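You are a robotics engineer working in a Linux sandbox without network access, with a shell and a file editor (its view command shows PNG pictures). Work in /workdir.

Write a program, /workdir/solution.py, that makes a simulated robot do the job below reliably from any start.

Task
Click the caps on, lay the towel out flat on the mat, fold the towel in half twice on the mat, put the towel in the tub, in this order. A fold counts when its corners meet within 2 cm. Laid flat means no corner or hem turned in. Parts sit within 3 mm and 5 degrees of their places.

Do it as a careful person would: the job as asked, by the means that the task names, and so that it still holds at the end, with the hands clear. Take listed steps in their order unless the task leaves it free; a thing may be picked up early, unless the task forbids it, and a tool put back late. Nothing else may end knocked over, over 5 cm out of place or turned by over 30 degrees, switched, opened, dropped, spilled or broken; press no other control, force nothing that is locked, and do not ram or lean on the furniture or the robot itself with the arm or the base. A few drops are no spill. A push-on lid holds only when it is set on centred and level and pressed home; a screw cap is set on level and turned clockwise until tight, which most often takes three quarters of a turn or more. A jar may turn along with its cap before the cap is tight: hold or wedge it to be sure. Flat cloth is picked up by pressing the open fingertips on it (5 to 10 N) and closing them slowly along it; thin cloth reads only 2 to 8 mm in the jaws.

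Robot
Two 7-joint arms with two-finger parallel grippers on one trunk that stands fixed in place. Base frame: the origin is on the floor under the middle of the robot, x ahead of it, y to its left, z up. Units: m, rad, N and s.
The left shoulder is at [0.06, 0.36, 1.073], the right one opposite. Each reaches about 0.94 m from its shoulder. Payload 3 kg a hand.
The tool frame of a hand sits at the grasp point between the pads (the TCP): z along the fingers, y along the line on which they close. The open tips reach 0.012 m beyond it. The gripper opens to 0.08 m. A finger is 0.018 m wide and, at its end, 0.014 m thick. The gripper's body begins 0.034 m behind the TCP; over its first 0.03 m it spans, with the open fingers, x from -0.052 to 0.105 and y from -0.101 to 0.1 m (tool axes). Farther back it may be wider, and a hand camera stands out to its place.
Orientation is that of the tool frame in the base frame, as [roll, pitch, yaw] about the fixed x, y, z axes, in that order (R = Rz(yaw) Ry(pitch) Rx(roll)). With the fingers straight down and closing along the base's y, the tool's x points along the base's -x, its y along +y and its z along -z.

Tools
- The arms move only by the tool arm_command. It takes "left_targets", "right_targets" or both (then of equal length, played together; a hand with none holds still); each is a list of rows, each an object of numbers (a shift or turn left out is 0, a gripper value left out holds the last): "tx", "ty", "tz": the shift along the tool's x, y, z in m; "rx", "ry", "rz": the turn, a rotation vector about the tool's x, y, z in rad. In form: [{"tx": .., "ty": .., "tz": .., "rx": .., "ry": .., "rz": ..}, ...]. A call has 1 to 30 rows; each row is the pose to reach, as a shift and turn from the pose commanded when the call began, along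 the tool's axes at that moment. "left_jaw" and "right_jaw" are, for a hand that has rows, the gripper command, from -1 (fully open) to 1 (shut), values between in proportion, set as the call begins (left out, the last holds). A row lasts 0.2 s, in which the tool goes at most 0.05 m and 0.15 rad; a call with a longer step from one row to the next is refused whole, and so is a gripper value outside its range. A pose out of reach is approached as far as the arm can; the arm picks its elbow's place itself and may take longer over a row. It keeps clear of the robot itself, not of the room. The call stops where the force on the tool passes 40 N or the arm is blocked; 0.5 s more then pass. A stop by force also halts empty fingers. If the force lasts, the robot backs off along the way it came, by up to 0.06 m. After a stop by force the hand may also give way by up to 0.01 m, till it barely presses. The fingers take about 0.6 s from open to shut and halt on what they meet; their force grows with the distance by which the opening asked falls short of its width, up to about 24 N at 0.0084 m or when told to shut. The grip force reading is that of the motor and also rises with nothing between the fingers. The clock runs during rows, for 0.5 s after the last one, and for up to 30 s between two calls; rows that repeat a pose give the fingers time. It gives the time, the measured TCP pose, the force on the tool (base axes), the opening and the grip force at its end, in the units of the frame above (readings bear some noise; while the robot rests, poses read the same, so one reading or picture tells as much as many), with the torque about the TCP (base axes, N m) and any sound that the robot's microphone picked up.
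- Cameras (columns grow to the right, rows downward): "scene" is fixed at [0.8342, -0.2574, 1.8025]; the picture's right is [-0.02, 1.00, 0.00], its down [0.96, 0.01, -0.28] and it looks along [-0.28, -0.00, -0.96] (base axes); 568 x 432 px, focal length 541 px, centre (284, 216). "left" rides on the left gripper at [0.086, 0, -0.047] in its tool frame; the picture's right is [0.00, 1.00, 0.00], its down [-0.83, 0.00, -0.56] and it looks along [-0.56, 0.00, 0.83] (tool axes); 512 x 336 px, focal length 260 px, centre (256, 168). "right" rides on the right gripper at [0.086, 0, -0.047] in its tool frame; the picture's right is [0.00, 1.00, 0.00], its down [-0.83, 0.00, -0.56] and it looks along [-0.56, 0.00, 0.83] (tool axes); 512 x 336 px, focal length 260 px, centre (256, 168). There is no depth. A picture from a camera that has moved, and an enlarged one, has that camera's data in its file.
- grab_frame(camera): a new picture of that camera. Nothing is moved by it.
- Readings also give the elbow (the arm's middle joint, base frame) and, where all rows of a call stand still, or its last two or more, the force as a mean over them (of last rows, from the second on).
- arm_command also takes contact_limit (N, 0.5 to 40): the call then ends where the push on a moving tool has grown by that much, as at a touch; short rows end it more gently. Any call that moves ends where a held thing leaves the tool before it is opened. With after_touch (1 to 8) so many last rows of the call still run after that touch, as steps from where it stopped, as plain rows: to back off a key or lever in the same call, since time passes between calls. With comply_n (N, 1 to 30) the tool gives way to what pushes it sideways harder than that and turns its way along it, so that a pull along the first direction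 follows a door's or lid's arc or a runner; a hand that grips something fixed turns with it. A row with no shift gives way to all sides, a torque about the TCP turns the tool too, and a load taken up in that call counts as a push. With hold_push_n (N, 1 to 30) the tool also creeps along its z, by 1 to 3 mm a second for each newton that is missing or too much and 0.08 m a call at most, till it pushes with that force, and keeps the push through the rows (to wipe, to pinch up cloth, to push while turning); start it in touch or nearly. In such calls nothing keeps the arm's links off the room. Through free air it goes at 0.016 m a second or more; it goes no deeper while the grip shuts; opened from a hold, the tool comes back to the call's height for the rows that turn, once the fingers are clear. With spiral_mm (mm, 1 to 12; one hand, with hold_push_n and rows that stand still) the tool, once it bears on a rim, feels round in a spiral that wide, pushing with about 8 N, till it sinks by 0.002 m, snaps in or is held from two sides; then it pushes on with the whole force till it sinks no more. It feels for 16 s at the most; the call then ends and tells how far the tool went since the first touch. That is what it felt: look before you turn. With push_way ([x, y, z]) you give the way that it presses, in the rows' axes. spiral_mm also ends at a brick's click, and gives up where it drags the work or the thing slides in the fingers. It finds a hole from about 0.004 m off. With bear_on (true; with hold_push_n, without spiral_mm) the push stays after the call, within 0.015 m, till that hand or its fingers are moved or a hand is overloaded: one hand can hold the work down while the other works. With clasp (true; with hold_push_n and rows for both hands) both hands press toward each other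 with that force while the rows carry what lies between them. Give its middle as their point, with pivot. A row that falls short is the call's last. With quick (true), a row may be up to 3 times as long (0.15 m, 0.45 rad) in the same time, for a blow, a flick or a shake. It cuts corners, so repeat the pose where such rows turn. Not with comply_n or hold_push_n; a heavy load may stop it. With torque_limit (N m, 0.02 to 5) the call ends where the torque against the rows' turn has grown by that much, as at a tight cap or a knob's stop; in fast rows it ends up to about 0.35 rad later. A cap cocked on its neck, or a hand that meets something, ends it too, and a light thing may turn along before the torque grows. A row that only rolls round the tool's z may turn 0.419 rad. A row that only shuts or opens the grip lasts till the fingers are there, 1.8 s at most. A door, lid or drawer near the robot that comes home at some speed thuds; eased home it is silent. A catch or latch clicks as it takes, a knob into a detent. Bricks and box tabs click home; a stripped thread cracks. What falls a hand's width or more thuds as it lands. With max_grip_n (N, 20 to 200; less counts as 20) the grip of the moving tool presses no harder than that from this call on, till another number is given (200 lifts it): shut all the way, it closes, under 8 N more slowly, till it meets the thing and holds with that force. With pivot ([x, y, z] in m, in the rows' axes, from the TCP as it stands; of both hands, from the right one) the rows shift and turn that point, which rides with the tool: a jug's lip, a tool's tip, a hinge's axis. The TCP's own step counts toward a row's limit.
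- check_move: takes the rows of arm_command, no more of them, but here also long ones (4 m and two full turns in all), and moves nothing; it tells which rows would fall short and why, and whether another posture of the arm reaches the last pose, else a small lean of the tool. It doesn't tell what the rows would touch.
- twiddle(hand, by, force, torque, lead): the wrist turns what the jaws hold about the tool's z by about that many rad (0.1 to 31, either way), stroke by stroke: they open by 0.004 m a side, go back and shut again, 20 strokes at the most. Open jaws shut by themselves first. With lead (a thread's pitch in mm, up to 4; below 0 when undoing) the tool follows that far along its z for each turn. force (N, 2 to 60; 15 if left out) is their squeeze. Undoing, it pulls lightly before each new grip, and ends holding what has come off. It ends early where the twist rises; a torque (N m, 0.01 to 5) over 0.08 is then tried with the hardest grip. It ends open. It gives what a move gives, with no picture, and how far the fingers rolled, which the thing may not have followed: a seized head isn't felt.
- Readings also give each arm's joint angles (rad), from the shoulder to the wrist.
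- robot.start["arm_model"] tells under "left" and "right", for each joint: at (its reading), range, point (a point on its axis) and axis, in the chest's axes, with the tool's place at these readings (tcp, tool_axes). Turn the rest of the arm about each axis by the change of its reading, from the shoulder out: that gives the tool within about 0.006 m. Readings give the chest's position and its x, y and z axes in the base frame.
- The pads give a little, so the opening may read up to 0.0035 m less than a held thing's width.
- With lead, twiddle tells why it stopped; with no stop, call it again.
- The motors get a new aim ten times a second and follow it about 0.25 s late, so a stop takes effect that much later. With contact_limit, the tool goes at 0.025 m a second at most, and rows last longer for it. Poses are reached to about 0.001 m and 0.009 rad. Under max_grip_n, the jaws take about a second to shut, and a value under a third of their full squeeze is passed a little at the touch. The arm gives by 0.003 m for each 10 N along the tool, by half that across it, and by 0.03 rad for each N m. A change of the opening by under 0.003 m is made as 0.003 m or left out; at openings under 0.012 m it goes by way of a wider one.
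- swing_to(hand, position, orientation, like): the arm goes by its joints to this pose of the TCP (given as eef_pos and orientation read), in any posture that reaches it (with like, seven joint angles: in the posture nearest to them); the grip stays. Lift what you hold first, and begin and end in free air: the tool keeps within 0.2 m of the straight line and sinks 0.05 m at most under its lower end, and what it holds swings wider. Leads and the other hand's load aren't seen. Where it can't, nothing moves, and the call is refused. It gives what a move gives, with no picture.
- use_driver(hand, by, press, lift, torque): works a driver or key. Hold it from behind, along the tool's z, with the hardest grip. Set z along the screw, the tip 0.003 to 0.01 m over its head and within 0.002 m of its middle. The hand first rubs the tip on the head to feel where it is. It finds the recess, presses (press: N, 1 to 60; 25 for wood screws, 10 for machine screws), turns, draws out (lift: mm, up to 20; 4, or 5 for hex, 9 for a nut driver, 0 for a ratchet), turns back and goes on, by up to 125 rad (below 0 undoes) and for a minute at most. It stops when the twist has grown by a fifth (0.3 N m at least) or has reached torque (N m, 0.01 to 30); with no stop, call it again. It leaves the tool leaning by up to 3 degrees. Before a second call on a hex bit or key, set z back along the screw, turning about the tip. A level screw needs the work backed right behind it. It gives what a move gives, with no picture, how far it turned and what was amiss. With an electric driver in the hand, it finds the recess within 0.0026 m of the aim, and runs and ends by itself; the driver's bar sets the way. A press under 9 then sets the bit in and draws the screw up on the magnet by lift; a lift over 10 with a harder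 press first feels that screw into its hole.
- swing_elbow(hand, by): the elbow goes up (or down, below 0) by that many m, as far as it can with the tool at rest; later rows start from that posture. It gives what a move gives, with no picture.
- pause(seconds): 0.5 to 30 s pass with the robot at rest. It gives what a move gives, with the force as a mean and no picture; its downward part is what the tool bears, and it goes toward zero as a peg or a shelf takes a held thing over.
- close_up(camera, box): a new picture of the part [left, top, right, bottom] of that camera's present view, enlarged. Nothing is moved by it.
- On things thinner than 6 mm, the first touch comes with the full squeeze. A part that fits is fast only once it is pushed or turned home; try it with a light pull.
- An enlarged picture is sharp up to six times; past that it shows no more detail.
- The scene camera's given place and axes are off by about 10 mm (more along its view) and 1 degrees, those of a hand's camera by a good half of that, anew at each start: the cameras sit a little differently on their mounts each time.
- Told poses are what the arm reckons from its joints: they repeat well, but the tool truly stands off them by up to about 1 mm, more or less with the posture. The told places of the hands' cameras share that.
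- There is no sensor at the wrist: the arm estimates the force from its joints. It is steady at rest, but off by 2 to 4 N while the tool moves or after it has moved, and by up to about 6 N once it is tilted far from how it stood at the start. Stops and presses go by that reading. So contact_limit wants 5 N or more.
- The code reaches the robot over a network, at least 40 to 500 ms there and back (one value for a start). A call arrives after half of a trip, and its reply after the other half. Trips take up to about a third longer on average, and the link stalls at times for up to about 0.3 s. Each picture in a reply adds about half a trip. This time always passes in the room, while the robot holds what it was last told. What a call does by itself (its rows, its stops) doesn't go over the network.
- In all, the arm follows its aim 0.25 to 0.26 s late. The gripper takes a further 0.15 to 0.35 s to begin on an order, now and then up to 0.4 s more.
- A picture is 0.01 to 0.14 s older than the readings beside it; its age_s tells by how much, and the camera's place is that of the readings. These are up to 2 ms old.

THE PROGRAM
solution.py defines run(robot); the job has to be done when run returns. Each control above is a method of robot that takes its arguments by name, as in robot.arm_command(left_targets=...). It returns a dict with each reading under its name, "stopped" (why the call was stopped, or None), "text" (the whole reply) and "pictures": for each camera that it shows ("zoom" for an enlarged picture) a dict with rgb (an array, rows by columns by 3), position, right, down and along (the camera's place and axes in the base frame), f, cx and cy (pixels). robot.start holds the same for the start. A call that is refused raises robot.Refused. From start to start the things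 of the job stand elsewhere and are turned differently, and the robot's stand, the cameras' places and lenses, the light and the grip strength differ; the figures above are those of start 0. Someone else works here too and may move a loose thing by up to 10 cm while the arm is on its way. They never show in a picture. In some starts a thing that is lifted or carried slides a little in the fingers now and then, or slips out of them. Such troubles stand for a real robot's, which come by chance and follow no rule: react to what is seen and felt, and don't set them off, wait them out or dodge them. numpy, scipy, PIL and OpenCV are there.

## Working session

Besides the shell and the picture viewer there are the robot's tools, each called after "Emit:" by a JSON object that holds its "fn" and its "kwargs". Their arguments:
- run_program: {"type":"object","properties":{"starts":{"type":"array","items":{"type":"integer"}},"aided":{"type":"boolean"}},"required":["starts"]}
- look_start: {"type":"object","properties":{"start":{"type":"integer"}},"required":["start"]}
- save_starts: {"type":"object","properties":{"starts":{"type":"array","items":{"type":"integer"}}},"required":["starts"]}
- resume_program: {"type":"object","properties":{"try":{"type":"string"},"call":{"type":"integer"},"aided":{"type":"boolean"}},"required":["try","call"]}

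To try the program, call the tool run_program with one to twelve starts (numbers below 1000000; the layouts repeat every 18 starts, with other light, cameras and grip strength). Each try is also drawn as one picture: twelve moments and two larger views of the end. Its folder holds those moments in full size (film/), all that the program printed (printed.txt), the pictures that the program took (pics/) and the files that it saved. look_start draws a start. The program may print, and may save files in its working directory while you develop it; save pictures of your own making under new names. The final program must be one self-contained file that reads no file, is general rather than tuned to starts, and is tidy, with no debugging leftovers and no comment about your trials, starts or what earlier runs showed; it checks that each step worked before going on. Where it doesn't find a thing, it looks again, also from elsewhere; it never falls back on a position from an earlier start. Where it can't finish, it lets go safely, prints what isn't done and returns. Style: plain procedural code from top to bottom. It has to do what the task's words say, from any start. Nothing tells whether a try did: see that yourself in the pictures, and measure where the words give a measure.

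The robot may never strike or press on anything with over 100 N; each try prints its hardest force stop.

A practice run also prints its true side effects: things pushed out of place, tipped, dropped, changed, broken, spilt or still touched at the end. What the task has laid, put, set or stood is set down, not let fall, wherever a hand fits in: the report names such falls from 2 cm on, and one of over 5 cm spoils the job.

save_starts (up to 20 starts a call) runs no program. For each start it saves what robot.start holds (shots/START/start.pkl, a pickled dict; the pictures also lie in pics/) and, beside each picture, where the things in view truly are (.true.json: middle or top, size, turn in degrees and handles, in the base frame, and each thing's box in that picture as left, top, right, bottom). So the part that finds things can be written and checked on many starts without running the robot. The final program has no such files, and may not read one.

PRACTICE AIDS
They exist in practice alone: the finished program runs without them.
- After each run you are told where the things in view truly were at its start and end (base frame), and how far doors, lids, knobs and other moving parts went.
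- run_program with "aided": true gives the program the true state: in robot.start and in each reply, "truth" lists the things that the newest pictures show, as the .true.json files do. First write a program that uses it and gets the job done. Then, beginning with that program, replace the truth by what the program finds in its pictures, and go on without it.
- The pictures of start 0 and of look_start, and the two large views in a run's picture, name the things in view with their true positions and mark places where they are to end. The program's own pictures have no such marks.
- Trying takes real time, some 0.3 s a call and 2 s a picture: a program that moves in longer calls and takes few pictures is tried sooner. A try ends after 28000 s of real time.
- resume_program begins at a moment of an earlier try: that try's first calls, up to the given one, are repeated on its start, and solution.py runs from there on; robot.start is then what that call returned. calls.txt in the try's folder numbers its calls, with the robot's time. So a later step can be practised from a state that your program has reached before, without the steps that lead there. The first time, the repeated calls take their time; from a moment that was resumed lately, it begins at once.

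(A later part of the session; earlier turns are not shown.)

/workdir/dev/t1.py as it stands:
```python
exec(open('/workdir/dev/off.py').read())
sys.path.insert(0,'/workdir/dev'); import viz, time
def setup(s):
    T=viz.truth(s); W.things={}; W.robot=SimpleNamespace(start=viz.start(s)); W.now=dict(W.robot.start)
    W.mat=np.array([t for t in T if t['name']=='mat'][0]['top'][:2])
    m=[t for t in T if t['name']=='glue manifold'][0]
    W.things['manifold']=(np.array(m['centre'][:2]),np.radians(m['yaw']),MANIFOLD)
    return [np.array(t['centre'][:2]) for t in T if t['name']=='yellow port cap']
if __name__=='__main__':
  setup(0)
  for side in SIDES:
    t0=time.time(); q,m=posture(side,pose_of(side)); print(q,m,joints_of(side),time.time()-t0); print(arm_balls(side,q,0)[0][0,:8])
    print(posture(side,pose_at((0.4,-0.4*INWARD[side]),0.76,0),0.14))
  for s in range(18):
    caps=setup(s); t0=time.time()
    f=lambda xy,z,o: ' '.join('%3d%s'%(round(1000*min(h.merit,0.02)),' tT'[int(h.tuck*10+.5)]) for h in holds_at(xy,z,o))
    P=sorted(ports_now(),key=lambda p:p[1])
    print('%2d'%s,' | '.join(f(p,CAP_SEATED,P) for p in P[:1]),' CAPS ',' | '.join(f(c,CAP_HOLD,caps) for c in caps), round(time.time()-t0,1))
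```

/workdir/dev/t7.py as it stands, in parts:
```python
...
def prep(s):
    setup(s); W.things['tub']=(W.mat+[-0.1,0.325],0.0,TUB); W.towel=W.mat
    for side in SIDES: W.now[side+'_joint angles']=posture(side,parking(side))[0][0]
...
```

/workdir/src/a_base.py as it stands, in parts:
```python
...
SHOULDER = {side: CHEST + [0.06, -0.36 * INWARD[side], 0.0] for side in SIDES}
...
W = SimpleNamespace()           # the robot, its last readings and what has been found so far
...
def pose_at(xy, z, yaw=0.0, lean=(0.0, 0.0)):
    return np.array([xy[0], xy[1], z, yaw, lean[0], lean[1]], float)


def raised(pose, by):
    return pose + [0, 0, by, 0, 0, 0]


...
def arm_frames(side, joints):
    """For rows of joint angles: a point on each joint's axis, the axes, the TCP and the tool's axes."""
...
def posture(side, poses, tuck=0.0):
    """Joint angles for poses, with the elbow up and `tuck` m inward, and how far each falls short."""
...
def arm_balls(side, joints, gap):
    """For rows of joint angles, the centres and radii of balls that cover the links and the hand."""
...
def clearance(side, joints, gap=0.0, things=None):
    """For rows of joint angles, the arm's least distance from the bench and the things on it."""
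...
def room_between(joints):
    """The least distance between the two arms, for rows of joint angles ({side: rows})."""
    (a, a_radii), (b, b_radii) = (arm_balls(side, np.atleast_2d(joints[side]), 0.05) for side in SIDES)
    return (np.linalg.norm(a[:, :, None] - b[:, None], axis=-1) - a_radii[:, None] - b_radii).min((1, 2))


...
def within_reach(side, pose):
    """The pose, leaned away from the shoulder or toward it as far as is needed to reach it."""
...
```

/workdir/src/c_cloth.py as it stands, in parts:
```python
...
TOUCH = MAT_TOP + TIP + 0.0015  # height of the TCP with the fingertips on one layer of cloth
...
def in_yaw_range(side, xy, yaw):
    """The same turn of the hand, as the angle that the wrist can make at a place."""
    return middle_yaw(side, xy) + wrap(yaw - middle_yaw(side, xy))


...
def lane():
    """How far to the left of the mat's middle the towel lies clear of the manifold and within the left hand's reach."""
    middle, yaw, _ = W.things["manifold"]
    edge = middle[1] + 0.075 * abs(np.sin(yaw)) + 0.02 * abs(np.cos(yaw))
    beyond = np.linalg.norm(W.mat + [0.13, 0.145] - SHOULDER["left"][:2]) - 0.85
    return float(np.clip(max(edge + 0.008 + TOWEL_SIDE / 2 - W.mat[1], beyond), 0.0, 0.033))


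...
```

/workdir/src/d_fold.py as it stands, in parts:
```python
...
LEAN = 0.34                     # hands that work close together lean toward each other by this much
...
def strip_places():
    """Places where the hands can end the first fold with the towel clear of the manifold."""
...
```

```bash
cd /workdir && cat dev/z9.py | head -40; ls -d runs/05* runs/06* | sed 's/runs\///' | tr '\n' ' '
```

```text
def scene_peek(tag, xy, half):
    view = corrected(W.robot.start['pictures']['scene'], 'scene')
    px = project(view, [[xy[0] + a, xy[1] + b, 0.745] for a in (-half, half) for b in (-half, half)])
    r = call('close_up', camera='scene', box=[int(v) for v in (*px.min(0), *px.max(0))])
    NPIC[0] += 1; cv2.imwrite('s%02d_%s.jpg' % (NPIC[0], tag), r['pictures']['zoom']['rgb'][..., ::-1])
def layers():
    "true corners of the strip: {side: (bottom, top)}"
    look('scene'); C = true_corners()
    return {'right': (C[0, :2], C[1, :2]), 'left': (C[3, :2], C[2, :2])}
def slide(at, by):
    options = {s: [SimpleNamespace(pose=raised(p, 0.0012)) for p in low_poses(s, at[s], [1.0, 0], (0.0, 0.5, -0.5), 0.0)] for s in SIDES}
    grips, tuck, _ = plan_two_hands(options, [0], lambda grips, _: {s: [g.pose, g.pose + [*by[s], 0, 0, 0, 0]] for s, g in grips.items()})
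    park('right')
    for s in SIDES: travel(s, grips[s].pose, 0.0, 0.84, tuck * (s == 'right'), 0.03)
    for s in SIDES: peek('above', s, at[s] + [0.05, -0.02 * INWARD[s]], 0.05)
    bear_down({s: g.pose for s, g in grips.items()})
    for s in SIDES: show('down', s)
    move({s: pose_of(s) + [*by[s], 0, 0, 0, 0] for s in SIDES}, step=0.005)
    look('scene'); meet('slid')
    move({s: raised(pose_of(s), 0.03) for s in SIDES}); look('scene'); meet('off')
    for s in SIDES: peek('after', s, at[s] + [0.05, -0.02 * INWARD[s]], 0.05)
def job():
    L = layers(); meet('start')
    park('right')
    for s in SIDES: scene_peek('scene', L[s][0], 0.05)
    for yaw, slant in ((0.0, 0.3), (2.8, 0.7)):
        travel('right', looking('right', L['right'][0] + [0, 0.03], yaw, 0.2, slant), 0.08); peek('y%.0f' % yaw, 'right', L['right'][0] + [-0.01, 0.02], 0.05)
    slide({s: L[s][1] + [-0.06, 0.025 * INWARD[s]] for s in SIDES}, {s: L[s][0] - L[s][1] for s in SIDES})
    L = layers()
    slide({s: L[s][1] + [-0.06, 0.025 * INWARD[s]] for s in SIDES}, {s: L[s][0] - L[s][1] + [0.02, 0] for s in SIDES})
    L = layers()
    slide({s: L[s][1] + [-0.08, 0.025 * INWARD[s]] for s in SIDES}, {s: L[s][0] - L[s][1] for s in SIDES})
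def run(robot):
    resume_begin(robot, '046_start6')
    guarded(job)
050_start10 051_start10 052_start10 053_start10 054_start10 055_start10 056_start10 057_start10 058_start10 059_start10 060_start10 061_start4 062_start0 062_start1 062_start10 062_start11 062_start12 062_start13 062_start17 062_start2 062_start4 062_start5 062_start6 062_start8 063_start13 064_start1 064_start10 064_start11 064_start12 064_start13 064_start14 064_start17 064_start2 064_start4 064_start5 064_start6 064_start8 065_start12 
```

```bash
cd /workdir && grep -n -B6 -A22 "REFUSED" runs/064_start6/notes.txt | cut -c1-260; grep -c REFUSED runs/06*/notes.txt | grep -v ":0"; grep -h "tight way" runs/064*/notes.txt | wc -l; grep -h "POSTURE" runs/064*/notes.txt | head -20 | cut -c1-170
```

```text
24-[118 233s] laid MAX297 -153,-149,2 -129,-139,2 -151,138,2 -151,148,4
25-[120 237s] tipped MAX295 -144,-151,3 -129,-139,2 -151,138,2 -151,144,4
26-[122 239s] smooth l z4.4 F3.1 gap30.3 
27-[122 239s] smooth r z4.2 F2.6 gap30.3 
28-[136 259s] STRIP 0.1517 0.2984 0.9507
29-[136 259s] FOLD1 MAX297 -138,-152,4 -129,-139,2 -151,138,2 -142,145,3
30:[137 261s] REFUSED it found no way there; nothing moved
31-[138 261s] ODD  ['left hand out of reach, approached as far as the arm can: row 13 (row 13: the arm would 
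32-[139 265s] ODD  ['left hand out of reach, approached as far as the arm can: row 3 (row 3: the arm is stret
33-[140 268s] hems -0.00025 0 0.005402
34-[140 268s] hems MAX297 -138,-152,4 -129,-139,2 -151,138,2 -142,145,3
35-[141 268s] ODD  ['left hand out of reach, approached as far as the arm can: row 1 (row 1: the arm is stret
36-[142 270s] ODD  ['left hand out of reach, approached as far as the arm can: row 2 (row 2: the arm is stret
37-[143 272s] ODD  ['left hand out of reach, approached as far as the arm can: row 2 (row 2: the arm is stret
38-[144 273s] ODD  ['left hand out of reach, approached as far as the arm can: row 5 (row 5: the arm is stret
39-[145 275s] ODD  ['left hand out of reach, approached as far as the arm can: row 1 (row 1: the arm is stret
40-[146 276s] hems -0.00025 0 0.005402
41-[146 276s] hems MAX297 -138,-152,4 -129,-139,2 -151,138,2 -142,145,3
42-[147 276s] ODD  ['left hand out of reach, approached as far as the arm can: row 1 (row 1: the arm is stret
43-[148 278s] ODD  ['left hand out of reach, approached as far as the arm can: row 1 (row 1: the arm is stret
44-[149 279s] ODD  ['left hand out of reach, approached as far as the arm can: row 2 (row 2: the arm is stret
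45-[150 280s] ODD  ['left hand out of reach, approached as far as the arm can: row 3 (row 3: the arm is stret
46-[151 282s] ODD  ['left hand out of reach, approached as far as the arm can: row 1 (row 1: the arm is stret
47-[152 283s] hems 0.00025 0 0.005402
48-[152 283s] hems MAX297 -138,-152,4 -129,-139,2 -151,138,2 -142,145,3
49-[153 283s] ODD  ['left hand out of reach, approached as far as the arm can: row 1 (row 1: the arm is stret
50-[154 284s] ODD  ['left hand out of reach, approached as far as the arm can: row 1 (row 1: the arm is stret
51-[155 285s] ODD  ['left hand out of reach, approached as far as the arm can: row 2 (row 2: the arm is stret
52-[157 289s] ODD  ['left hand out of reach, approached as far as the arm can: row 1 (row 1: the arm is stret
53-[158 290s] hems 0.0005 0 0.005402
54-[158 290s] hems MAX297 -138,-152,4 -129,-139,2 -151,138,2 -142,145,3
55-[158 290s] room 1 0.012
56:[159 292s] REFUSED it found no way there; nothing moved
57-[167 312s] ridge 1.5 l z7.7 F8.5 gap2.2 
58-[167 312s] ridge 1.5 r z4.8 F6.0 gap3.0 
59-[168 312s] ODD  ['left hand out of reach, approached as far as the arm can: row 5 (row 5: the arm would me
60-[168 315s] hung MAX159 -119,-60,2 -95,-82,2 -94,77,2 -109,63,2
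61-[169 315s] ODD row 8 (left hand): the arm was blocked (arm near the other arm); 
62-[169 317s] CARRY FAILED stopped in row 8 (left hand): the arm was blocked (arm near the other arm); the commanded pose is now the measured one
63-[170 317s] ODD  ['left hand out of reach, approached as far as the arm can: row 3 (row 3: the arm would me
64-[171 318s] ODD row 2 (left hand): the arm was blocked (arm near the other arm); ['right hand out of reach, approached as far as the arm can: row 2 (row 2: the arm would m
65-[173 324s] ODD  ['left hand out of reach, approached as far as the arm can: row 1 (row 1: the arm would me
66-[173 325s] FAILED
67-[173 325s] tight way -0.01842
68-[188 356s] pinch R [0. 0.] 0 lean0.0 r z7.9 F8.1 gap3.0 
69-[201 384s] true shaken (48,82,4) (-26,147,11) (1,266,42) (31,155,28) open 0.36
runs/062_start4/notes.txt:1
runs/064_start6/notes.txt:2
9
[58 110s] POSTURE [0.47 0.12 0.04 1.93 0.14 1.35 0.47] [0.38 0.13 0.14 1.92 0.13 1.36 0.48]
[128 226s] POSTURE [ 0.62 -0.08 -0.03  2.18  0.17  1.29  0.53] [ 0.51 -0.08  0.09  2.17  0.17  1.3   0.52]
[164 288s] POSTURE [ 0.65 -0.01  0.01  2.1   0.19  1.3   0.58] [ 0.48 -0.01  0.18  2.1   0.18  1.3   0.58]
[68 120s] POSTURE [ 0.31 -0.02 -0.    2.81 -0.    0.35 -0.43] [ 0.2  -0.02  0.11  2.81  0.    0.35 -0.43]
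[368 660s] POSTURE [ 0.61 -0.07 -0.02  2.17  0.17  1.3   0.52] [ 0.5  -0.07  0.09  2.17  0.18  1.3   0.52]
[419 734s] POSTURE [ 0.64 -0.01  0.01  2.09  0.19  1.3   0.58] [ 0.54 -0.    0.11  2.09  0.18  1.29  0.58]
[146 294s] POSTURE [ 0.46 -0.02  0.    2.11  0.13  1.33  0.41] [ 0.3  -0.02  0.16  2.11  0.14  1.33  0.41]
[152 304s] POSTURE [ 0.46 -0.04 -0.01  2.08  0.13  1.37  0.41] [ 0.29 -0.04  0.16  2.08  0.13  1.37  0.4 ]
[188 376s] POSTURE [0.5  0.03 0.03 2.04 0.15 1.33 0.47] [0.35 0.04 0.18 2.04 0.14 1.33 0.48]
[97 183s] POSTURE [ 0.32 -0.08 -0.01  2.17  0.09  1.33  0.27] [ 0.43 -0.08 -0.12  2.17  0.08  1.34  0.28]
[164 295s] POSTURE [ 0.64 -0.02 -0.    2.12  0.18  1.3   0.57] [ 0.49 -0.02  0.15  2.11  0.18  1.3   0.56]
[201 366s] POSTURE [ 0.64 -0.01  0.01  2.1   0.19  1.3   0.58] [ 0.5  -0.01  0.15  2.1   0.18  1.3   0.58]
[128 231s] POSTURE [0.34 0.   0.01 2.08 0.1  1.34 0.31] [ 0.47  0.   -0.11  2.07  0.1   1.35  0.32]
[166 292s] POSTURE [ 0.38 -0.02  0.    2.11  0.11  1.34  0.34] [ 0.26 -0.02  0.13  2.11  0.11  1.34  0.35]
[191 328s] POSTURE [ 0.39 -0.06 -0.01  2.1   0.11  1.38  0.35] [ 0.28 -0.06  0.1   2.1   0.12  1.38  0.34]
[207 353s] POSTURE [ 0.38 -0.03 -0.    2.11  0.11  1.33  0.34] [ 0.24 -0.03  0.14  2.11  0.12  1.34  0.34]
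[213 360s] POSTURE [ 0.39 -0.06 -0.01  2.1   0.11  1.38  0.35] [ 0.23 -0.06  0.15  2.1   0.12  1.38  0.34]
[40 85s] POSTURE [0.34 0.01 0.   2.73 0.   0.4  0.47] [ 0.23  0.01  0.11  2.73 -0.    0.4   0.47]
```

```bash
cd /workdir && cat src/b_caps.py
```

```text
# ---------------------------------------------------------------- finding caps and ports

CAP_RADIUS = 0.010
CAP_HEIGHT = 0.017
PORT_TOP = 0.7875
CAP_HOLD = 0.757                # height of the TCP at a cap on the table
CAP_SEATED = 0.7925             # and with that cap home on its port
LEANS = (0.0, 0.2, -0.2, 0.35, -0.35, 0.5)
PORT_PLACES = 0.038 * np.array([-1.5, -0.5, 0.5, 1.5])
MANIFOLD = np.array([[-0.075, 0.075, -0.02, 0.02, 0.77],
                     *([place - 0.01, place + 0.01, -0.01, 0.01, 0.793] for place in PORT_PLACES)])


def yellow(view):
    """Where a picture shows the yellow of the caps or the brass of the ports."""
    r, g, b = channels(view)
    return (np.minimum(r, g) - b > 0.22 * np.maximum(r, g) + 4) & (g > 0.68 * r) & (g < 1.1 * r)


def disc_mean(image, radius, inner=0.0):
    """The mean of an image over a disc or ring (in cells) round each point."""
    span = np.arange(-int(radius), int(radius) + 1)
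    distance = np.hypot(*np.meshgrid(span, span))
    kernel = np.float32((distance <= radius) & (distance >= inner))
    return cv2.filter2D(np.float32(image), -1, kernel / kernel.sum(), borderType=cv2.BORDER_CONSTANT)


def cylinder_mask(view, xy, low, high, radius):
    """The pixels that an upright cylinder covers."""
    rim = xy + radius * toward(np.linspace(0, 2 * np.pi, 16, endpoint=False)).T
    pixels = project(view, np.vstack([np.c_[rim, [z] * 16] for z in (low, high)]))
    mask = np.zeros(view.rgb.shape[:2], np.uint8)
    return cv2.fillConvexPoly(mask, cv2.convexHull(np.int32(np.clip(pixels, -1e4, 1e4) * 8)), 1, shift=3) > 0


def find_bore(view, near, within=0.004):
    """The middle of an open port's dark bore near a point, or None."""
    cell, half = 0.00025, within + 0.008
    corner = near - half
    r, g, _ = channels(view)
    light = from_above(view, r + g, corner, (2 * half,) * 2, PORT_TOP, cell)
    core, rim = disc_mean(light, 0.002 / cell), disc_mean(light, 0.0062 / cell, 0.0046 / cell)
    offsets = np.stack(np.indices(light.shape), -1) * cell - half
    darkness = np.where(np.linalg.norm(offsets, axis=-1) < within, core / (rim + 1), 9)
    best = np.unravel_index(darkness.argmin(), light.shape)
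    if darkness[best] > 0.6 or core[best] == 0:
        return None
    middle = offsets[best]
    for _ in range(3):
        inside = np.linalg.norm(offsets - middle, axis=-1) < 0.0046
        middle = offsets[inside & (light < 0.7 * core[best] + 0.3 * rim[best])].mean(0)
    return near + middle


def row_of_ports(spots):
    """The places of four evenly spaced ports that lie nearest to four spots."""
    return np.mean(spots, 0) + np.outer(PORT_PLACES, unit(PORT_PLACES @ spots))


def find_ports(view):
    """Find the manifold as an evenly spaced row of four yellow spots; tells which ports are open."""
    cell, corner = 0.001, W.mat + [-0.3, -0.42]
    spots = from_above(view, np.float32(yellow(view)), corner, (0.56, 0.5), PORT_TOP - 0.008, cell)
    score = cv2.GaussianBlur(disc_mean(spots, 9) - disc_mean(spots, 20, 14), (0, 0), 2)
    peaks = corner + cell * np.argwhere((score == cv2.dilate(score, np.ones((21, 21)))) & (score > 0.15))
    best, least = None, 0.006
    for a, b in itertools.combinations(peaks, 2):
        spots = peaks[np.linalg.norm(row_of_ports([a, a, b, b])[:, None] - peaks, axis=-1).argmin(1)]
        misfit = np.linalg.norm(row_of_ports(spots) - spots, axis=1).max()
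        if "manifold" in W.things:
            misfit += min(0.002, 0.1 * np.linalg.norm(spots.mean(0) - W.things["manifold"][0])) - 0.002
        if misfit < least:
            best, least = spots, misfit
    if best is None:
        return None
    bores = [find_bore(view, spot, 0.005) for spot in best]
    places = np.array([spot if bore is None else bore for spot, bore in zip(best, bores)])
    is_open = np.array([bore is not None for bore in bores])
    along = unit(PORT_PLACES @ places)
    middle = np.average(places - np.outer(PORT_PLACES, along), 0, 1 + 4 * is_open)
    W.things["manifold"] = (middle, heading(along), MANIFOLD)
    return is_open


def ports_now():
    middle, yaw, _ = W.things["manifold"]
    return middle + np.outer(PORT_PLACES, toward(yaw))


def find_caps(view, middle, reach, cell):
    """The loose caps within reach of a point: where a cap's foot and its top would both be yellow."""
    mask = yellow(view)
    for port in ports_now():
        mask &= ~cylinder_mask(view, port, 0.768, 0.793, 0.0115)
    if has_cap():
        tcp = measured("right")[0]
        mask &= ~cylinder_mask(view, tcp[:2], tcp[2] - 0.02, tcp[2] + 0.005, 0.018)
    corner, score = middle - reach - 0.014, 0.0
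    for z in (TABLE + 0.001, TABLE + CAP_HEIGHT - 0.002):
        plane = from_above(view, np.float32(mask), corner, (2 * reach + 0.028,) * 2, z, cell)
        score += disc_mean(plane, 0.0095 / cell) - 0.2 * disc_mean(plane, 0.013 / cell, 0.011 / cell)
    places = corner + cell * np.stack(np.indices(score.shape), -1)
    offsets = places - W.mat
    score[(abs(places - middle).max(-1) > reach) | (offsets[..., 0] > 0.2)
          | ((offsets[..., 0] > 0.135) & (abs(offsets[..., 1] + 0.27) < 0.06))] = 0
    caps = []
    while score.max() > 1.4:
        near = np.linalg.norm(places - places[np.unravel_index(score.argmax(), score.shape)], axis=-1)
        caps.append(places[(near < 0.004) & (score > score.max() - 0.03)].mean(0))
        score[near < 0.017] = 0
    return caps


# ---------------------------------------------------------------- capping

def survey():
    """Look over the right part of the bench; returns the open ports and the loose caps."""
    caps, is_open = [], None
    for offset, yaw, distance, slant in (((-0.03, -0.24), 0.0, 0.34, 0.2), ((-0.03, -0.26), -1.4, 0.33, 0.4),
                                         ((0.0, -0.12), 0.3, 0.4, 0.4)):
        travel("right", looking("right", W.mat + offset, yaw, distance, slant))
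        view = look("right")
        if find_ports(view) is None:
            continue
        seen = find_ports(close_look("right", np.c_[ports_now(), [PORT_TOP] * 4], 20))
        is_open = is_open if seen is None else seen
        caps += [xy for xy in find_caps(view, W.mat + [-0.05, -0.12], 0.3, 0.001)
                 if all(np.linalg.norm(xy - cap) > 0.012 for cap in caps)]
        if is_open is not None and len(caps) + has_cap() == is_open.sum():
            break
    if is_open is None:
        raise Unfinished("the manifold was not found")
    return list(ports_now()[is_open]), caps


def has_cap():
    return 0.015 < opening("right") < 0.023


def holding(hold, above=0.0):
    """The pose of the right hand for a hold on a cap: it leans about its closing line."""
    return pose_at(hold.xy - hold.shy * toward(hold.yaw), hold.z + 0.006 * abs(hold.lean) + above,
                   hold.yaw, hold.lean * toward(hold.yaw))


def holds_at(xy, z, others, shy=0.0):
    """For each lean, the roomiest hold on a cap among others; `shy` keeps the pads back from its middle."""
    post = np.array([[-0.008, 0.008, -0.008, 0.008, TABLE + CAP_HEIGHT if z < 0.77 else 0.793]])
    things = [(other, 0.0, post) for other in others if np.linalg.norm(other - xy) > 0.01]
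    if z < 0.77:
        things.append(W.things["manifold"])
    best = []
    for lean in LEANS:
        options = []
        for tuck in (0.0, 0.1, 0.2):
            holds = [SimpleNamespace(xy=xy, z=z, shy=shy, lean=lean, yaw=yaw, tuck=tuck)
                     for yaw in np.arange(-2.9, 3.0, 0.125)]
            for hold, space in zip(holds, room("right", [holding(hold) for hold in holds], 0.034, things, tuck)):
                hold.merit = min(space, 0.012) - 0.0005 * abs(hold.yaw) - 0.004 * abs(lean) - 0.007 * tuck
            options += holds
        best.append(max(options, key=lambda hold: hold.merit))
    return best


def go_over(hold, above, gap=None):
    travel("right", holding(hold), gap, 0.825, hold.tuck, above)


def take_cap(hold):
    """Look at a cap from close by and grip it; tells whether it is in the fingers."""
    go_over(hold, 0.06, 0.034)
    seen = find_caps(close_look("right", [[*hold.xy, 0.75]], 70), hold.xy, 0.005, 0.00025)
    say('seen', [xy - hold.xy for xy in seen])
    if not seen or abs(seen[0] - hold.xy).max() > 0.0045:
        return False
    hold.xy = seen[0]
    if not move({"right": [holding(hold, 0.04), holding(hold)]}, step=0.005, contact_limit=8):
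        stand(["right"], gap=0.0, max_grip_n=200)
    show('took', 'right')
    move({"right": holding(hold, 0.06)}, step=0.025, gaps=None if has_cap() else {"right": 0.034})
    return has_cap()


def let_go_of_cap():
    stand(["right"], gap=0.03)
    move({"right": raised(pose_of("right"), 0.04)})


def set_cap_down(taken, caps):
    """Stand the cap that is in the fingers on a free place of the mat."""
    spots = [W.mat + (x, y) for x in (0.0, -0.08, 0.06) for y in (-0.08, -0.03, 0.02)]
    spot = max(spots, key=lambda xy: min(0.14, *np.linalg.norm(np.array([*caps, *ports_now()]) - xy, axis=1)))
    hold = holds_at(spot, taken.z, caps)[LEANS.index(taken.lean)]
    go_over(hold, 0.02)
    move({"right": holding(hold, -0.003)}, step=0.002, contact_limit=5)
    let_go_of_cap()


def press_down(**options):
    stand(["right"], 10, hold_push_n=26, push_way=(-measured("right")[1][2]).tolist(), **options)
    show('pressed %s %d' % (options, W.snaps), 'right')


def push_cap_on(hold):
    """Find the port's bore from close by, set the held cap on it and press until it snaps."""
    go_over(hold, 0.033)
    bore = find_bore(close_look("right", [[*hold.xy, PORT_TOP]], 45), hold.xy, 0.008)
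    say('bore', None if bore is None else bore - hold.xy)
    if bore is None or not has_cap():
        return
    hold.xy, snaps = bore, W.snaps
    if move({"right": [holding(hold, 0.018), holding(hold, -0.008)]}, step=0.002, contact_limit=7):
        show('touch %d' % W.snaps, 'right')
        if pose_of("right")[2] > holding(hold, 0.006)[2]:
            press_down(spiral_mm=4)
        if W.snaps == snaps and pose_of("right")[2] < holding(hold, 0.006)[2]:
            press_down()
    if W.snaps > snaps:
        let_go_of_cap()
    else:
        move({"right": holding(hold, 0.04)}, step=0.01)


def press_caps_home():
    """Press on every cap with shut fingertips."""
    for port in ports_now():
        hold = max(holds_at(port, 0.805, ports_now()), key=lambda hold: hold.merit)
        go_over(hold, 0.02, 0.0)
        if move({"right": holding(hold, -0.007)}, step=0.002, contact_limit=7):
            press_down()
        move({"right": holding(hold, 0.025)})


def cap_the_ports():
    taken = None
    park("left")
    for _ in range(16):
        ports, caps = survey()
        say('survey', len(ports), np.array(caps).round(3).tolist(), W.snaps, has_cap())
        if has_cap():
            set_cap_down(taken, caps)
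            continue
        if not ports or not caps:
            break
        sets = holds_at(min(ports, key=lambda xy: xy[1]), CAP_SEATED, ports_now())
        enough = min(0.003, max(hold.merit for hold in sets) - 0.002)
        pairs = [pair for cap in caps for pair in zip(holds_at(cap, CAP_HOLD, caps), sets)]
        taken, seat = max(pairs, key=lambda pair: min(pair[0].merit, pair[1].merit) + 0.1 * pair[0].merit)
        hemmed_in = [cap for cap in caps if abs(cap - W.mat).max() > 0.13]
        if not hemmed_in or (taken.merit > 0.002 and seat.merit > enough):
            say('plan', taken, seat)
            if take_cap(taken):
                push_cap_on(seat)
        else:
            taken = max((hold for cap in hemmed_in for shy in (0.0, 0.004)
                         for hold in holds_at(cap, CAP_HOLD + 0.004, caps, shy)), key=lambda hold: hold.merit)
            say('aside', taken)
            if take_cap(taken):
                set_cap_down(taken, caps)
    if ports:
        raise Unfinished(f"{len(ports)} of the ports have no cap")
    if W.snaps < len(PORT_PLACES):
        press_caps_home()
```

```bash
cd /workdir && python3 - <<'E'
import json,numpy as np
np.set_printoptions(precision=2,suppress=True,linewidth=200)
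for run,ns in (('064_start6',range(134,141)),):
    L=[json.loads(l) for l in open(f'runs/{run}/log.jsonl')]
    for n in ns:
        l=L[n]; r=l['r']
        print(n,l['call'],{k:(np.round(v,2).tolist() if not isinstance(v,str) and 'targets' not in k else '') for k,v in l['kw'].items()},[ (k,v) for k,v in r.items() if 'reach' in k])
        if 'left_eef_pos' in r: print('    L',np.array(r['left_eef_pos']),np.array(r['left_joint angles']),'R',np.array(r['right_eef_pos']),np.array(r['right_joint angles']), np.array(r['right_elbow']))
E
grep -B3 -A4 REFUSED runs/062_start4/notes.txt | cut -c1-200; grep -B2 "tight way" runs/064*/notes.txt | grep -v "^--" | cut -c6-100 | head -30
```

```text
134 swing_to {'hand': '', 'position': [0.39, -0.49, 1.05], 'orientation': [3.14, -0.3, 3.14], 'like': [-0.33, -0.4, 0.01, 2.5, -0.09, 1.33, -0.29]} []
    L [0.38 0.16 1.08] [ 0.57 -0.53  0.    2.57  0.    1.1  -1.  ] R [ 0.39 -0.49  1.05] [-0.31 -0.4  -0.01  2.5  -0.09  1.33 -0.28] [ 0.02 -0.35  1.4 ]
135 arm_command {'right_targets': '', 'right_jaw': -1.0} []
    L [0.38 0.16 1.08] [ 0.57 -0.53  0.    2.57  0.    1.1  -1.  ] R [ 0.39 -0.49  1.05] [-0.31 -0.4  -0.01  2.5  -0.1   1.33 -0.28] [ 0.02 -0.35  1.4 ]
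136 grab_frame {'camera': ''} []
137 swing_to {'hand': '', 'position': [0.44, -0.62, 1.02], 'orientation': [3.14, 0.0, 3.14], 'like': [-0.61, -0.19, -0.0, 2.42, 0.0, 0.91, -0.61]} []
    L [0.38 0.16 1.08] [ 0.57 -0.53  0.    2.57  0.    1.1  -1.  ] R [ 0.44 -0.63  1.02] [-0.61 -0.18  0.    2.42  0.01  0.91 -0.62] [ 0.08 -0.37  1.4 ]
138 arm_command {'left_targets': ''} [('left hand out of reach, approached as far as the arm can', 'row 13 (row 13: the arm would meet the other arm; short by 0.02 m and 0.052 rad)')]
    L [ 0.35 -0.35  0.87] [ 0.89  0.96  0.53  1.24 -0.84  1.07  1.51] R [ 0.44 -0.63  1.02] [-0.61 -0.19  0.    2.42  0.    0.91 -0.61] [ 0.08 -0.37  1.4 ]
139 arm_command {'left_targets': '', 'left_jaw': -0.4} [('left hand out of reach, approached as far as the arm can', 'row 3 (row 3: the arm is stretched; short by 0.003 m and 0.0 rad)')]
    L [ 0.35 -0.41  0.79] [ 1.18  1.45  0.38  0.47 -0.76  1.22  1.51] R [ 0.44 -0.63  1.02] [-0.61 -0.19  0.    2.42  0.    0.91 -0.61] [ 0.08 -0.37  1.4 ]
140 close_up {'camera': '', 'box': [125, 104, 359, 217]} []
[167 317s] true FOLD1 (-153,-137,17) (-145,-140,2) (-152,149,2) (-135,153,2) open 0.52
[167 317s]    dist (17,286,290,289,293,17)
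[167 317s] room 1 0.012
[168 320s] REFUSED it found no way there; nothing moved
[169 320s] ODD  ['left hand out of reach, approached as far as the arm can: row 13 (row 13: the arm would 
[177 342s] ridge 1.5 l z4.2 F-0.2 gap0.0 
[177 342s] ridge 1.5 r z5.2 F7.0 gap3.1 
[181 351s] ridge 3.0 l z3.8 F3.2 gap2.5 
064_start1/notes.txt-[155 274s] smooth l z8.9 F2.2 gap30.4 
064_start1/notes.txt-[155 274s] smooth r z8.1 F0.0 gap30.1 
064_start1/notes.txt:[157 276s] tight way 0.002407
064_start12/notes.txt-[157 309s] smooth l z8.0 F-0.2 gap30.2 
064_start12/notes.txt-[157 309s] smooth r z8.4 F0.3 gap29.9 
064_start12/notes.txt:[159 312s] tight way 0.003039
064_start13/notes.txt-[410 721s] smooth l z8.5 F-1.3 gap30.1 
064_start13/notes.txt-[410 721s] smooth r z9.0 F0.2 gap29.7 
064_start13/notes.txt:[412 723s] tight way -0.004579
064_start13/notes.txt-[426 742s] tub [-0.101  0.321] 0.002256 ([-0.101  0.326])
064_start13/notes.txt-[426 742s] NO ROOM -0.01508
064_start13/notes.txt:[429 751s] tight way -0.01174
064_start13/notes.txt-[439 764s] scooped MAX116 -51,-61,2 -20,-10,2 -136,-12,2 -136,4,2
064_start13/notes.txt-[441 767s] FAILED
064_start13/notes.txt:[443 772s] tight way -0.02639
064_start14/notes.txt-[179 360s] smooth l z8.6 F3.4 gap29.5 
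064_start14/notes.txt-[179 360s] smooth r z7.6 F1.4 gap29.5 
064_start14/notes.txt:[181 363s] tight way 0.00295
064_start2/notes.txt-[192 352s] smooth l z7.1 F0.5 gap29.8 
064_start2/notes.txt-[192 352s] smooth r z8.1 F2.9 gap30.0 
064_start2/notes.txt:[194 355s] tight way 0.004176
064_start5/notes.txt-[269 458s] smooth l z7.7 F0.8 gap30.2 
064_start5/notes.txt-[269 458s] smooth r z7.7 F-0.2 gap30.5 
064_start5/notes.txt:[271 460s] tight way -0.004676
064_start6/notes.txt-[173 324s] ODD  ['left hand out of reach, approached as far as the arm can
064_start6/notes.txt-[173 325s] FAILED
064_start6/notes.txt:[173 325s] tight way -0.01842
```

```bash
cd /workdir && cat > dev/t29.py <<'E'
exec(open("/workdir/dev/t7.py").read().rsplit("if __"+"name__",1)[0])
for s in (0,1,4,5,7,8,9,10,15,17):
    prep(s); print('==',s,W.mat,'lane %.3f'%lane(), (next(strip_places())-W.mat).round(3))
    for y in (0.0,0.016,0.031):
        p=pose_at(W.mat+[-0.14,y],TOUCH+0.002,0.0,(LEAN,0))
        q,m=posture('left',np.array([p,raised(p,0.1)]),-0.06)
        out=[]
        for px,py,pz in ((0.44,-0.22,1.02),(0.55,-0.22,1.02),(0.52,-0.24,1.1),(0.6,-0.22,1.05)):
            r=posture('right',pose_at((px,min(W.mat[1]+py,-0.37)),pz))[0][0]
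            out.append((room_between({'left':q,'right':r}).min(), clearance('right',r[None],0.08)[0]))
        far=pose_at(W.mat+[-0.0,y],TOUCH+0.002,in_yaw_range('right',W.mat,np.pi),(-LEAN,0))
        print('  y',y,'miss',m.round(4),'elbow',q[:,3].round(2),'lean',within_reach('left',p)[4:].round(2),np.round(out,3).tolist(), posture('right',far)[1].round(4))
E
python3 dev/t29.py
```

```text
== 0 [ 0.64  -0.255] lane 0.001 [-0.02  0.  ]
  y 0.0 miss [0.0001 0.0001] elbow [1.35 1.43] lean [0.34 0.  ] [[0.058, 0.074], [0.07, 0.074], [0.111, 0.054], [0.111, 0.074]] [0.]
  y 0.016 miss [0.0001 0.0001] elbow [1.43 1.51] lean [0.34 0.  ] [[0.07, 0.074], [0.08, 0.074], [0.124, 0.054], [0.12, 0.074]] [0.]
  y 0.031 miss [0.0001 0.0001] elbow [1.5  1.58] lean [0.34 0.  ] [[0.081, 0.074], [0.091, 0.074], [0.137, 0.054], [0.129, 0.074]] [0.]
== 1 [ 0.54  -0.155] lane 0.000 [-0.02  0.  ]
  y 0.0 miss [0.0001 0.0001] elbow [1.96 2.05] lean [0.34 0.  ] [[0.072, 0.053], [0.12, 0.049], [0.166, 0.051], [0.169, 0.048]] [0.]
  y 0.016 miss [0.0001 0.0001] elbow [2.01 2.1 ] lean [0.34 0.  ] [[0.084, 0.053], [0.13, 0.049], [0.175, 0.051], [0.177, 0.048]] [0.]
  y 0.031 miss [0.0001 0.0001] elbow [2.06 2.14] lean [0.34 0.  ] [[0.096, 0.053], [0.14, 0.049], [0.184, 0.051], [0.185, 0.048]] [0.]
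== 4 [ 0.49  -0.405] lane 0.000 [-0.02  0.  ]
  y 0.0 miss [0.0582 0.0001] elbow [0.65 0.78] lean [ 0.36 -0.05] [[0.1, 0.074], [0.149, 0.074], [0.185, 0.054], [0.146, 0.074]] [0.]
  y 0.016 miss [0.0001 0.0001] elbow [0.84 0.98] lean [0.34 0.  ] [[0.108, 0.074], [0.154, 0.074], [0.184, 0.054], [0.144, 0.074]] [0.]
  y 0.031 miss [0.0001 0.0001] elbow [1.01 1.11] lean [0.34 0.  ] [[0.116, 0.074], [0.16, 0.074], [0.182, 0.054], [0.143, 0.074]] [0.]
== 5 [ 0.54  -0.255] lane 0.000 [-0.02  0.  ]
  y 0.0 miss [0.0001 0.0001] elbow [1.6  1.68] lean [0.34 0.  ] [[0.065, 0.074], [0.123, 0.074], [0.167, 0.054], [0.164, 0.074]] [0.]
  y 0.016 miss [0.0001 0.0001] elbow [1.67 1.74] lean [0.34 0.  ] [[0.076, 0.074], [0.131, 0.074], [0.175, 0.054], [0.171, 0.074]] [0.]
  y 0.031 miss [0.0001 0.0001] elbow [1.73 1.8 ] lean [0.34 0.  ] [[0.087, 0.074], [0.14, 0.074], [0.184, 0.054], [0.178, 0.074]] [0.]
== 7 [ 0.64  -0.205] lane 0.000 [-0.02  0.  ]
  y 0.0 miss [0.0001 0.0001] elbow [1.57 1.65] lean [0.34 0.  ] [[0.06, 0.074], [0.071, 0.074], [0.111, 0.054], [0.111, 0.074]] [0.]
  y 0.016 miss [0.0001 0.0001] elbow [1.64 1.72] lean [0.34 0.  ] [[0.076, 0.074], [0.083, 0.074], [0.124, 0.054], [0.121, 0.074]] [0.]
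  y 0.031 miss [0.0001 0.0001] elbow [1.69 1.77] lean [0.34 0.  ] [[0.089, 0.074], [0.094, 0.074], [0.137, 0.054], [0.13, 0.074]] [0.]
== 8 [ 0.49  -0.305] lane 0.000 [-0.02  0.  ]
  y 0.0 miss [0.0001 0.0001] elbow [1.46 1.54] lean [0.34 0.  ] [[0.09, 0.074], [0.151, 0.074], [0.189, 0.054], [0.164, 0.074]] [0.]
  y 0.016 miss [0.0001 0.0001] elbow [1.54 1.61] lean [0.34 0.  ] [[0.099, 0.074], [0.157, 0.074], [0.194, 0.054], [0.166, 0.074]] [0.]
  y 0.031 miss [0.0001 0.0001] elbow [1.61 1.68] lean [0.34 0.  ] [[0.109, 0.074], [0.164, 0.074], [0.201, 0.054], [0.168, 0.074]] [0.]
== 9 [ 0.59  -0.205] lane 0.000 [-0.02  0.  ]
  y 0.0 miss [0.0001 0.0001] elbow [1.7  1.77] lean [0.34 0.  ] [[0.06, 0.074], [0.092, 0.074], [0.14, 0.054], [0.138, 0.074]] [0.]
  y 0.016 miss [0.0001 0.0001] elbow [1.76 1.83] lean [0.34 0.  ] [[0.072, 0.074], [0.102, 0.074], [0.152, 0.054], [0.146, 0.074]] [0.]
  y 0.031 miss [0.0001 0.0001] elbow [1.81 1.89] lean [0.34 0.  ] [[0.084, 0.074], [0.112, 0.074], [0.163, 0.054], [0.155, 0.074]] [0.]
== 10 [ 0.64  -0.305] lane 0.030 [-0.02  0.  ]
  y 0.0 miss [0.0001 0.0001] elbow [1.04 1.14] lean [0.34 0.  ] [[0.052, 0.074], [0.069, 0.074], [0.111, 0.054], [0.112, 0.074]] [0.]
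  y 0.016 miss [0.0001 0.0001] elbow [1.15 1.25] lean [0.34 0.  ] [[0.063, 0.074], [0.079, 0.074], [0.124, 0.054], [0.121, 0.074]] [0.]
  y 0.031 miss [0.0001 0.0001] elbow [1.24 1.33] lean [0.34 0.  ] [[0.074, 0.074], [0.09, 0.074], [0.137, 0.054], [0.13, 0.074]] [0.]
== 15 [ 0.54  -0.355] lane 0.000 [-0.02  0.  ]
  y 0.0 miss [0.0001 0.0001] elbow [1.02 1.12] lean [0.34 0.  ] [[0.067, 0.074], [0.127, 0.074], [0.172, 0.054], [0.161, 0.074]] [0.]
  y 0.016 miss [0.0001 0.0001] elbow [1.15 1.24] lean [0.34 0.  ] [[0.077, 0.074], [0.133, 0.074], [0.179, 0.054], [0.166, 0.074]] [0.]
  y 0.031 miss [0.0001 0.0001] elbow [1.25 1.33] lean [0.34 0.  ] [[0.087, 0.074], [0.14, 0.074], [0.184, 0.054], [0.17, 0.074]] [0.]
== 17 [ 0.64  -0.155] lane 0.000 [-0.02  0.  ]
  y 0.0 miss [0.0001 0.0001] elbow [1.76 1.84] lean [0.34 0.  ] [[0.06, 0.053], [0.075, 0.049], [0.111, 0.051], [0.112, 0.048]] [0.]
  y 0.016 miss [0.0001 0.0001] elbow [1.81 1.89] lean [0.34 0.  ] [[0.076, 0.053], [0.087, 0.049], [0.124, 0.051], [0.122, 0.048]] [0.]
  y 0.031 miss [0.0001 0.0001] elbow [1.85 1.94] lean [0.34 0.  ] [[0.091, 0.053], [0.098, 0.049], [0.137, 0.051], [0.132, 0.048]] [0.]
```

```bash
cd /workdir && cat > dev/t30.py <<'E'
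exec(open("/workdir/dev/t7.py").read().rsplit("if __"+"name__",1)[0])
import json
prep(6)
for run,ns in (('064_start6',(138,139,160,161,162)),('062_start4',(169,170))):
    L=[json.loads(l) for l in open(f'runs/{run}/log.jsonl')]
    for n in ns:
        r=L[n]['r']
        if 'left_eef_pos' not in r: continue
        ql,qr=np.array(r['left_joint angles']),np.array(r['right_joint angles'])
        c,rad=arm_balls('left',ql[None],0.05); c=c[0]
        P=arm_frames('right',qr[None])[0][0]
        print(n,np.round(r['left_eef_pos'],3),[v[:70] for k,v in r.items() if 'reach' in k], 'between',room_between({'left':ql,'right':qr}).round(3))
        print('   to shoulder', (np.linalg.norm(c[:8]-SHOULDER['right'],axis=1)-rad[:8]).round(3), 'chest x',(c[:8,0]-rad[:8]).round(3))
print(P.round(3), c[:8].round(3))
E
python3 dev/t30.py
```

```text
138 [ 0.351 -0.349  0.873] ['row 13 (row 13: the arm would meet the other arm; short by 0.02 m and '] between [0.113]
   to shoulder [0.17  0.162 0.184 0.128 0.211 0.315 0.46  0.401] chest x [0.23  0.217 0.225 0.158 0.167 0.198 0.197 0.087]
139 [ 0.348 -0.407  0.794] ['row 3 (row 3: the arm is stretched; short by 0.003 m and 0.0 rad)'] between [0.134]
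   to shoulder [0.179 0.153 0.16  0.116 0.15  0.231 0.386 0.317] chest x [0.218 0.203 0.2   0.135 0.13  0.146 0.137 0.023]
160 [ 0.354 -0.409  0.849] [] between [0.116]
   to shoulder [0.164 0.146 0.162 0.11  0.164 0.258 0.408 0.342] chest x [0.219 0.203 0.212 0.147 0.148 0.169 0.169 0.053]
161 [ 0.354 -0.409  0.792] [] between [0.148]
   to shoulder [0.177 0.147 0.177 0.138 0.17  0.244 0.399 0.327] chest x [0.216 0.2   0.211 0.146 0.146 0.166 0.164 0.049]
162 [ 0.354 -0.409  0.792] [] between [0.079]
   to shoulder [0.177 0.148 0.177 0.139 0.17  0.245 0.4   0.327] chest x [0.218 0.201 0.212 0.148 0.147 0.167 0.165 0.049]
169 [ 0.343 -0.358  0.871] ['row 13 (row 13: the arm would meet the other arm; short by 0.011 m and'] between [0.122]
   to shoulder [0.159 0.149 0.179 0.128 0.213 0.315 0.462 0.404] chest x [0.218 0.204 0.219 0.153 0.165 0.199 0.2   0.09 ]
170 [ 0.338 -0.41   0.792] [] between [0.15]
   to shoulder [0.166 0.138 0.164 0.124 0.165 0.245 0.397 0.328] chest x [0.205 0.19  0.201 0.136 0.141 0.167 0.161 0.052]
[[ 0.06  -0.36   1.073]
 [ 0.06  -0.36   1.073]
 [ 0.012 -0.327  1.383]
 [ 0.078 -0.373  1.399]
 [ 0.368 -0.575  1.227]
 [ 0.368 -0.575  1.227]
 [ 0.44  -0.625  1.12 ]] [[ 0.265 -0.4    0.987]
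 [ 0.248 -0.398  1.034]
 [ 0.271 -0.313  0.984]
 [ 0.201 -0.309  0.958]
 [ 0.191 -0.202  1.011]
 [ 0.242 -0.097  1.086]
 [ 0.236  0.078  1.054]
 [ 0.127  0.036  1.112]]
```

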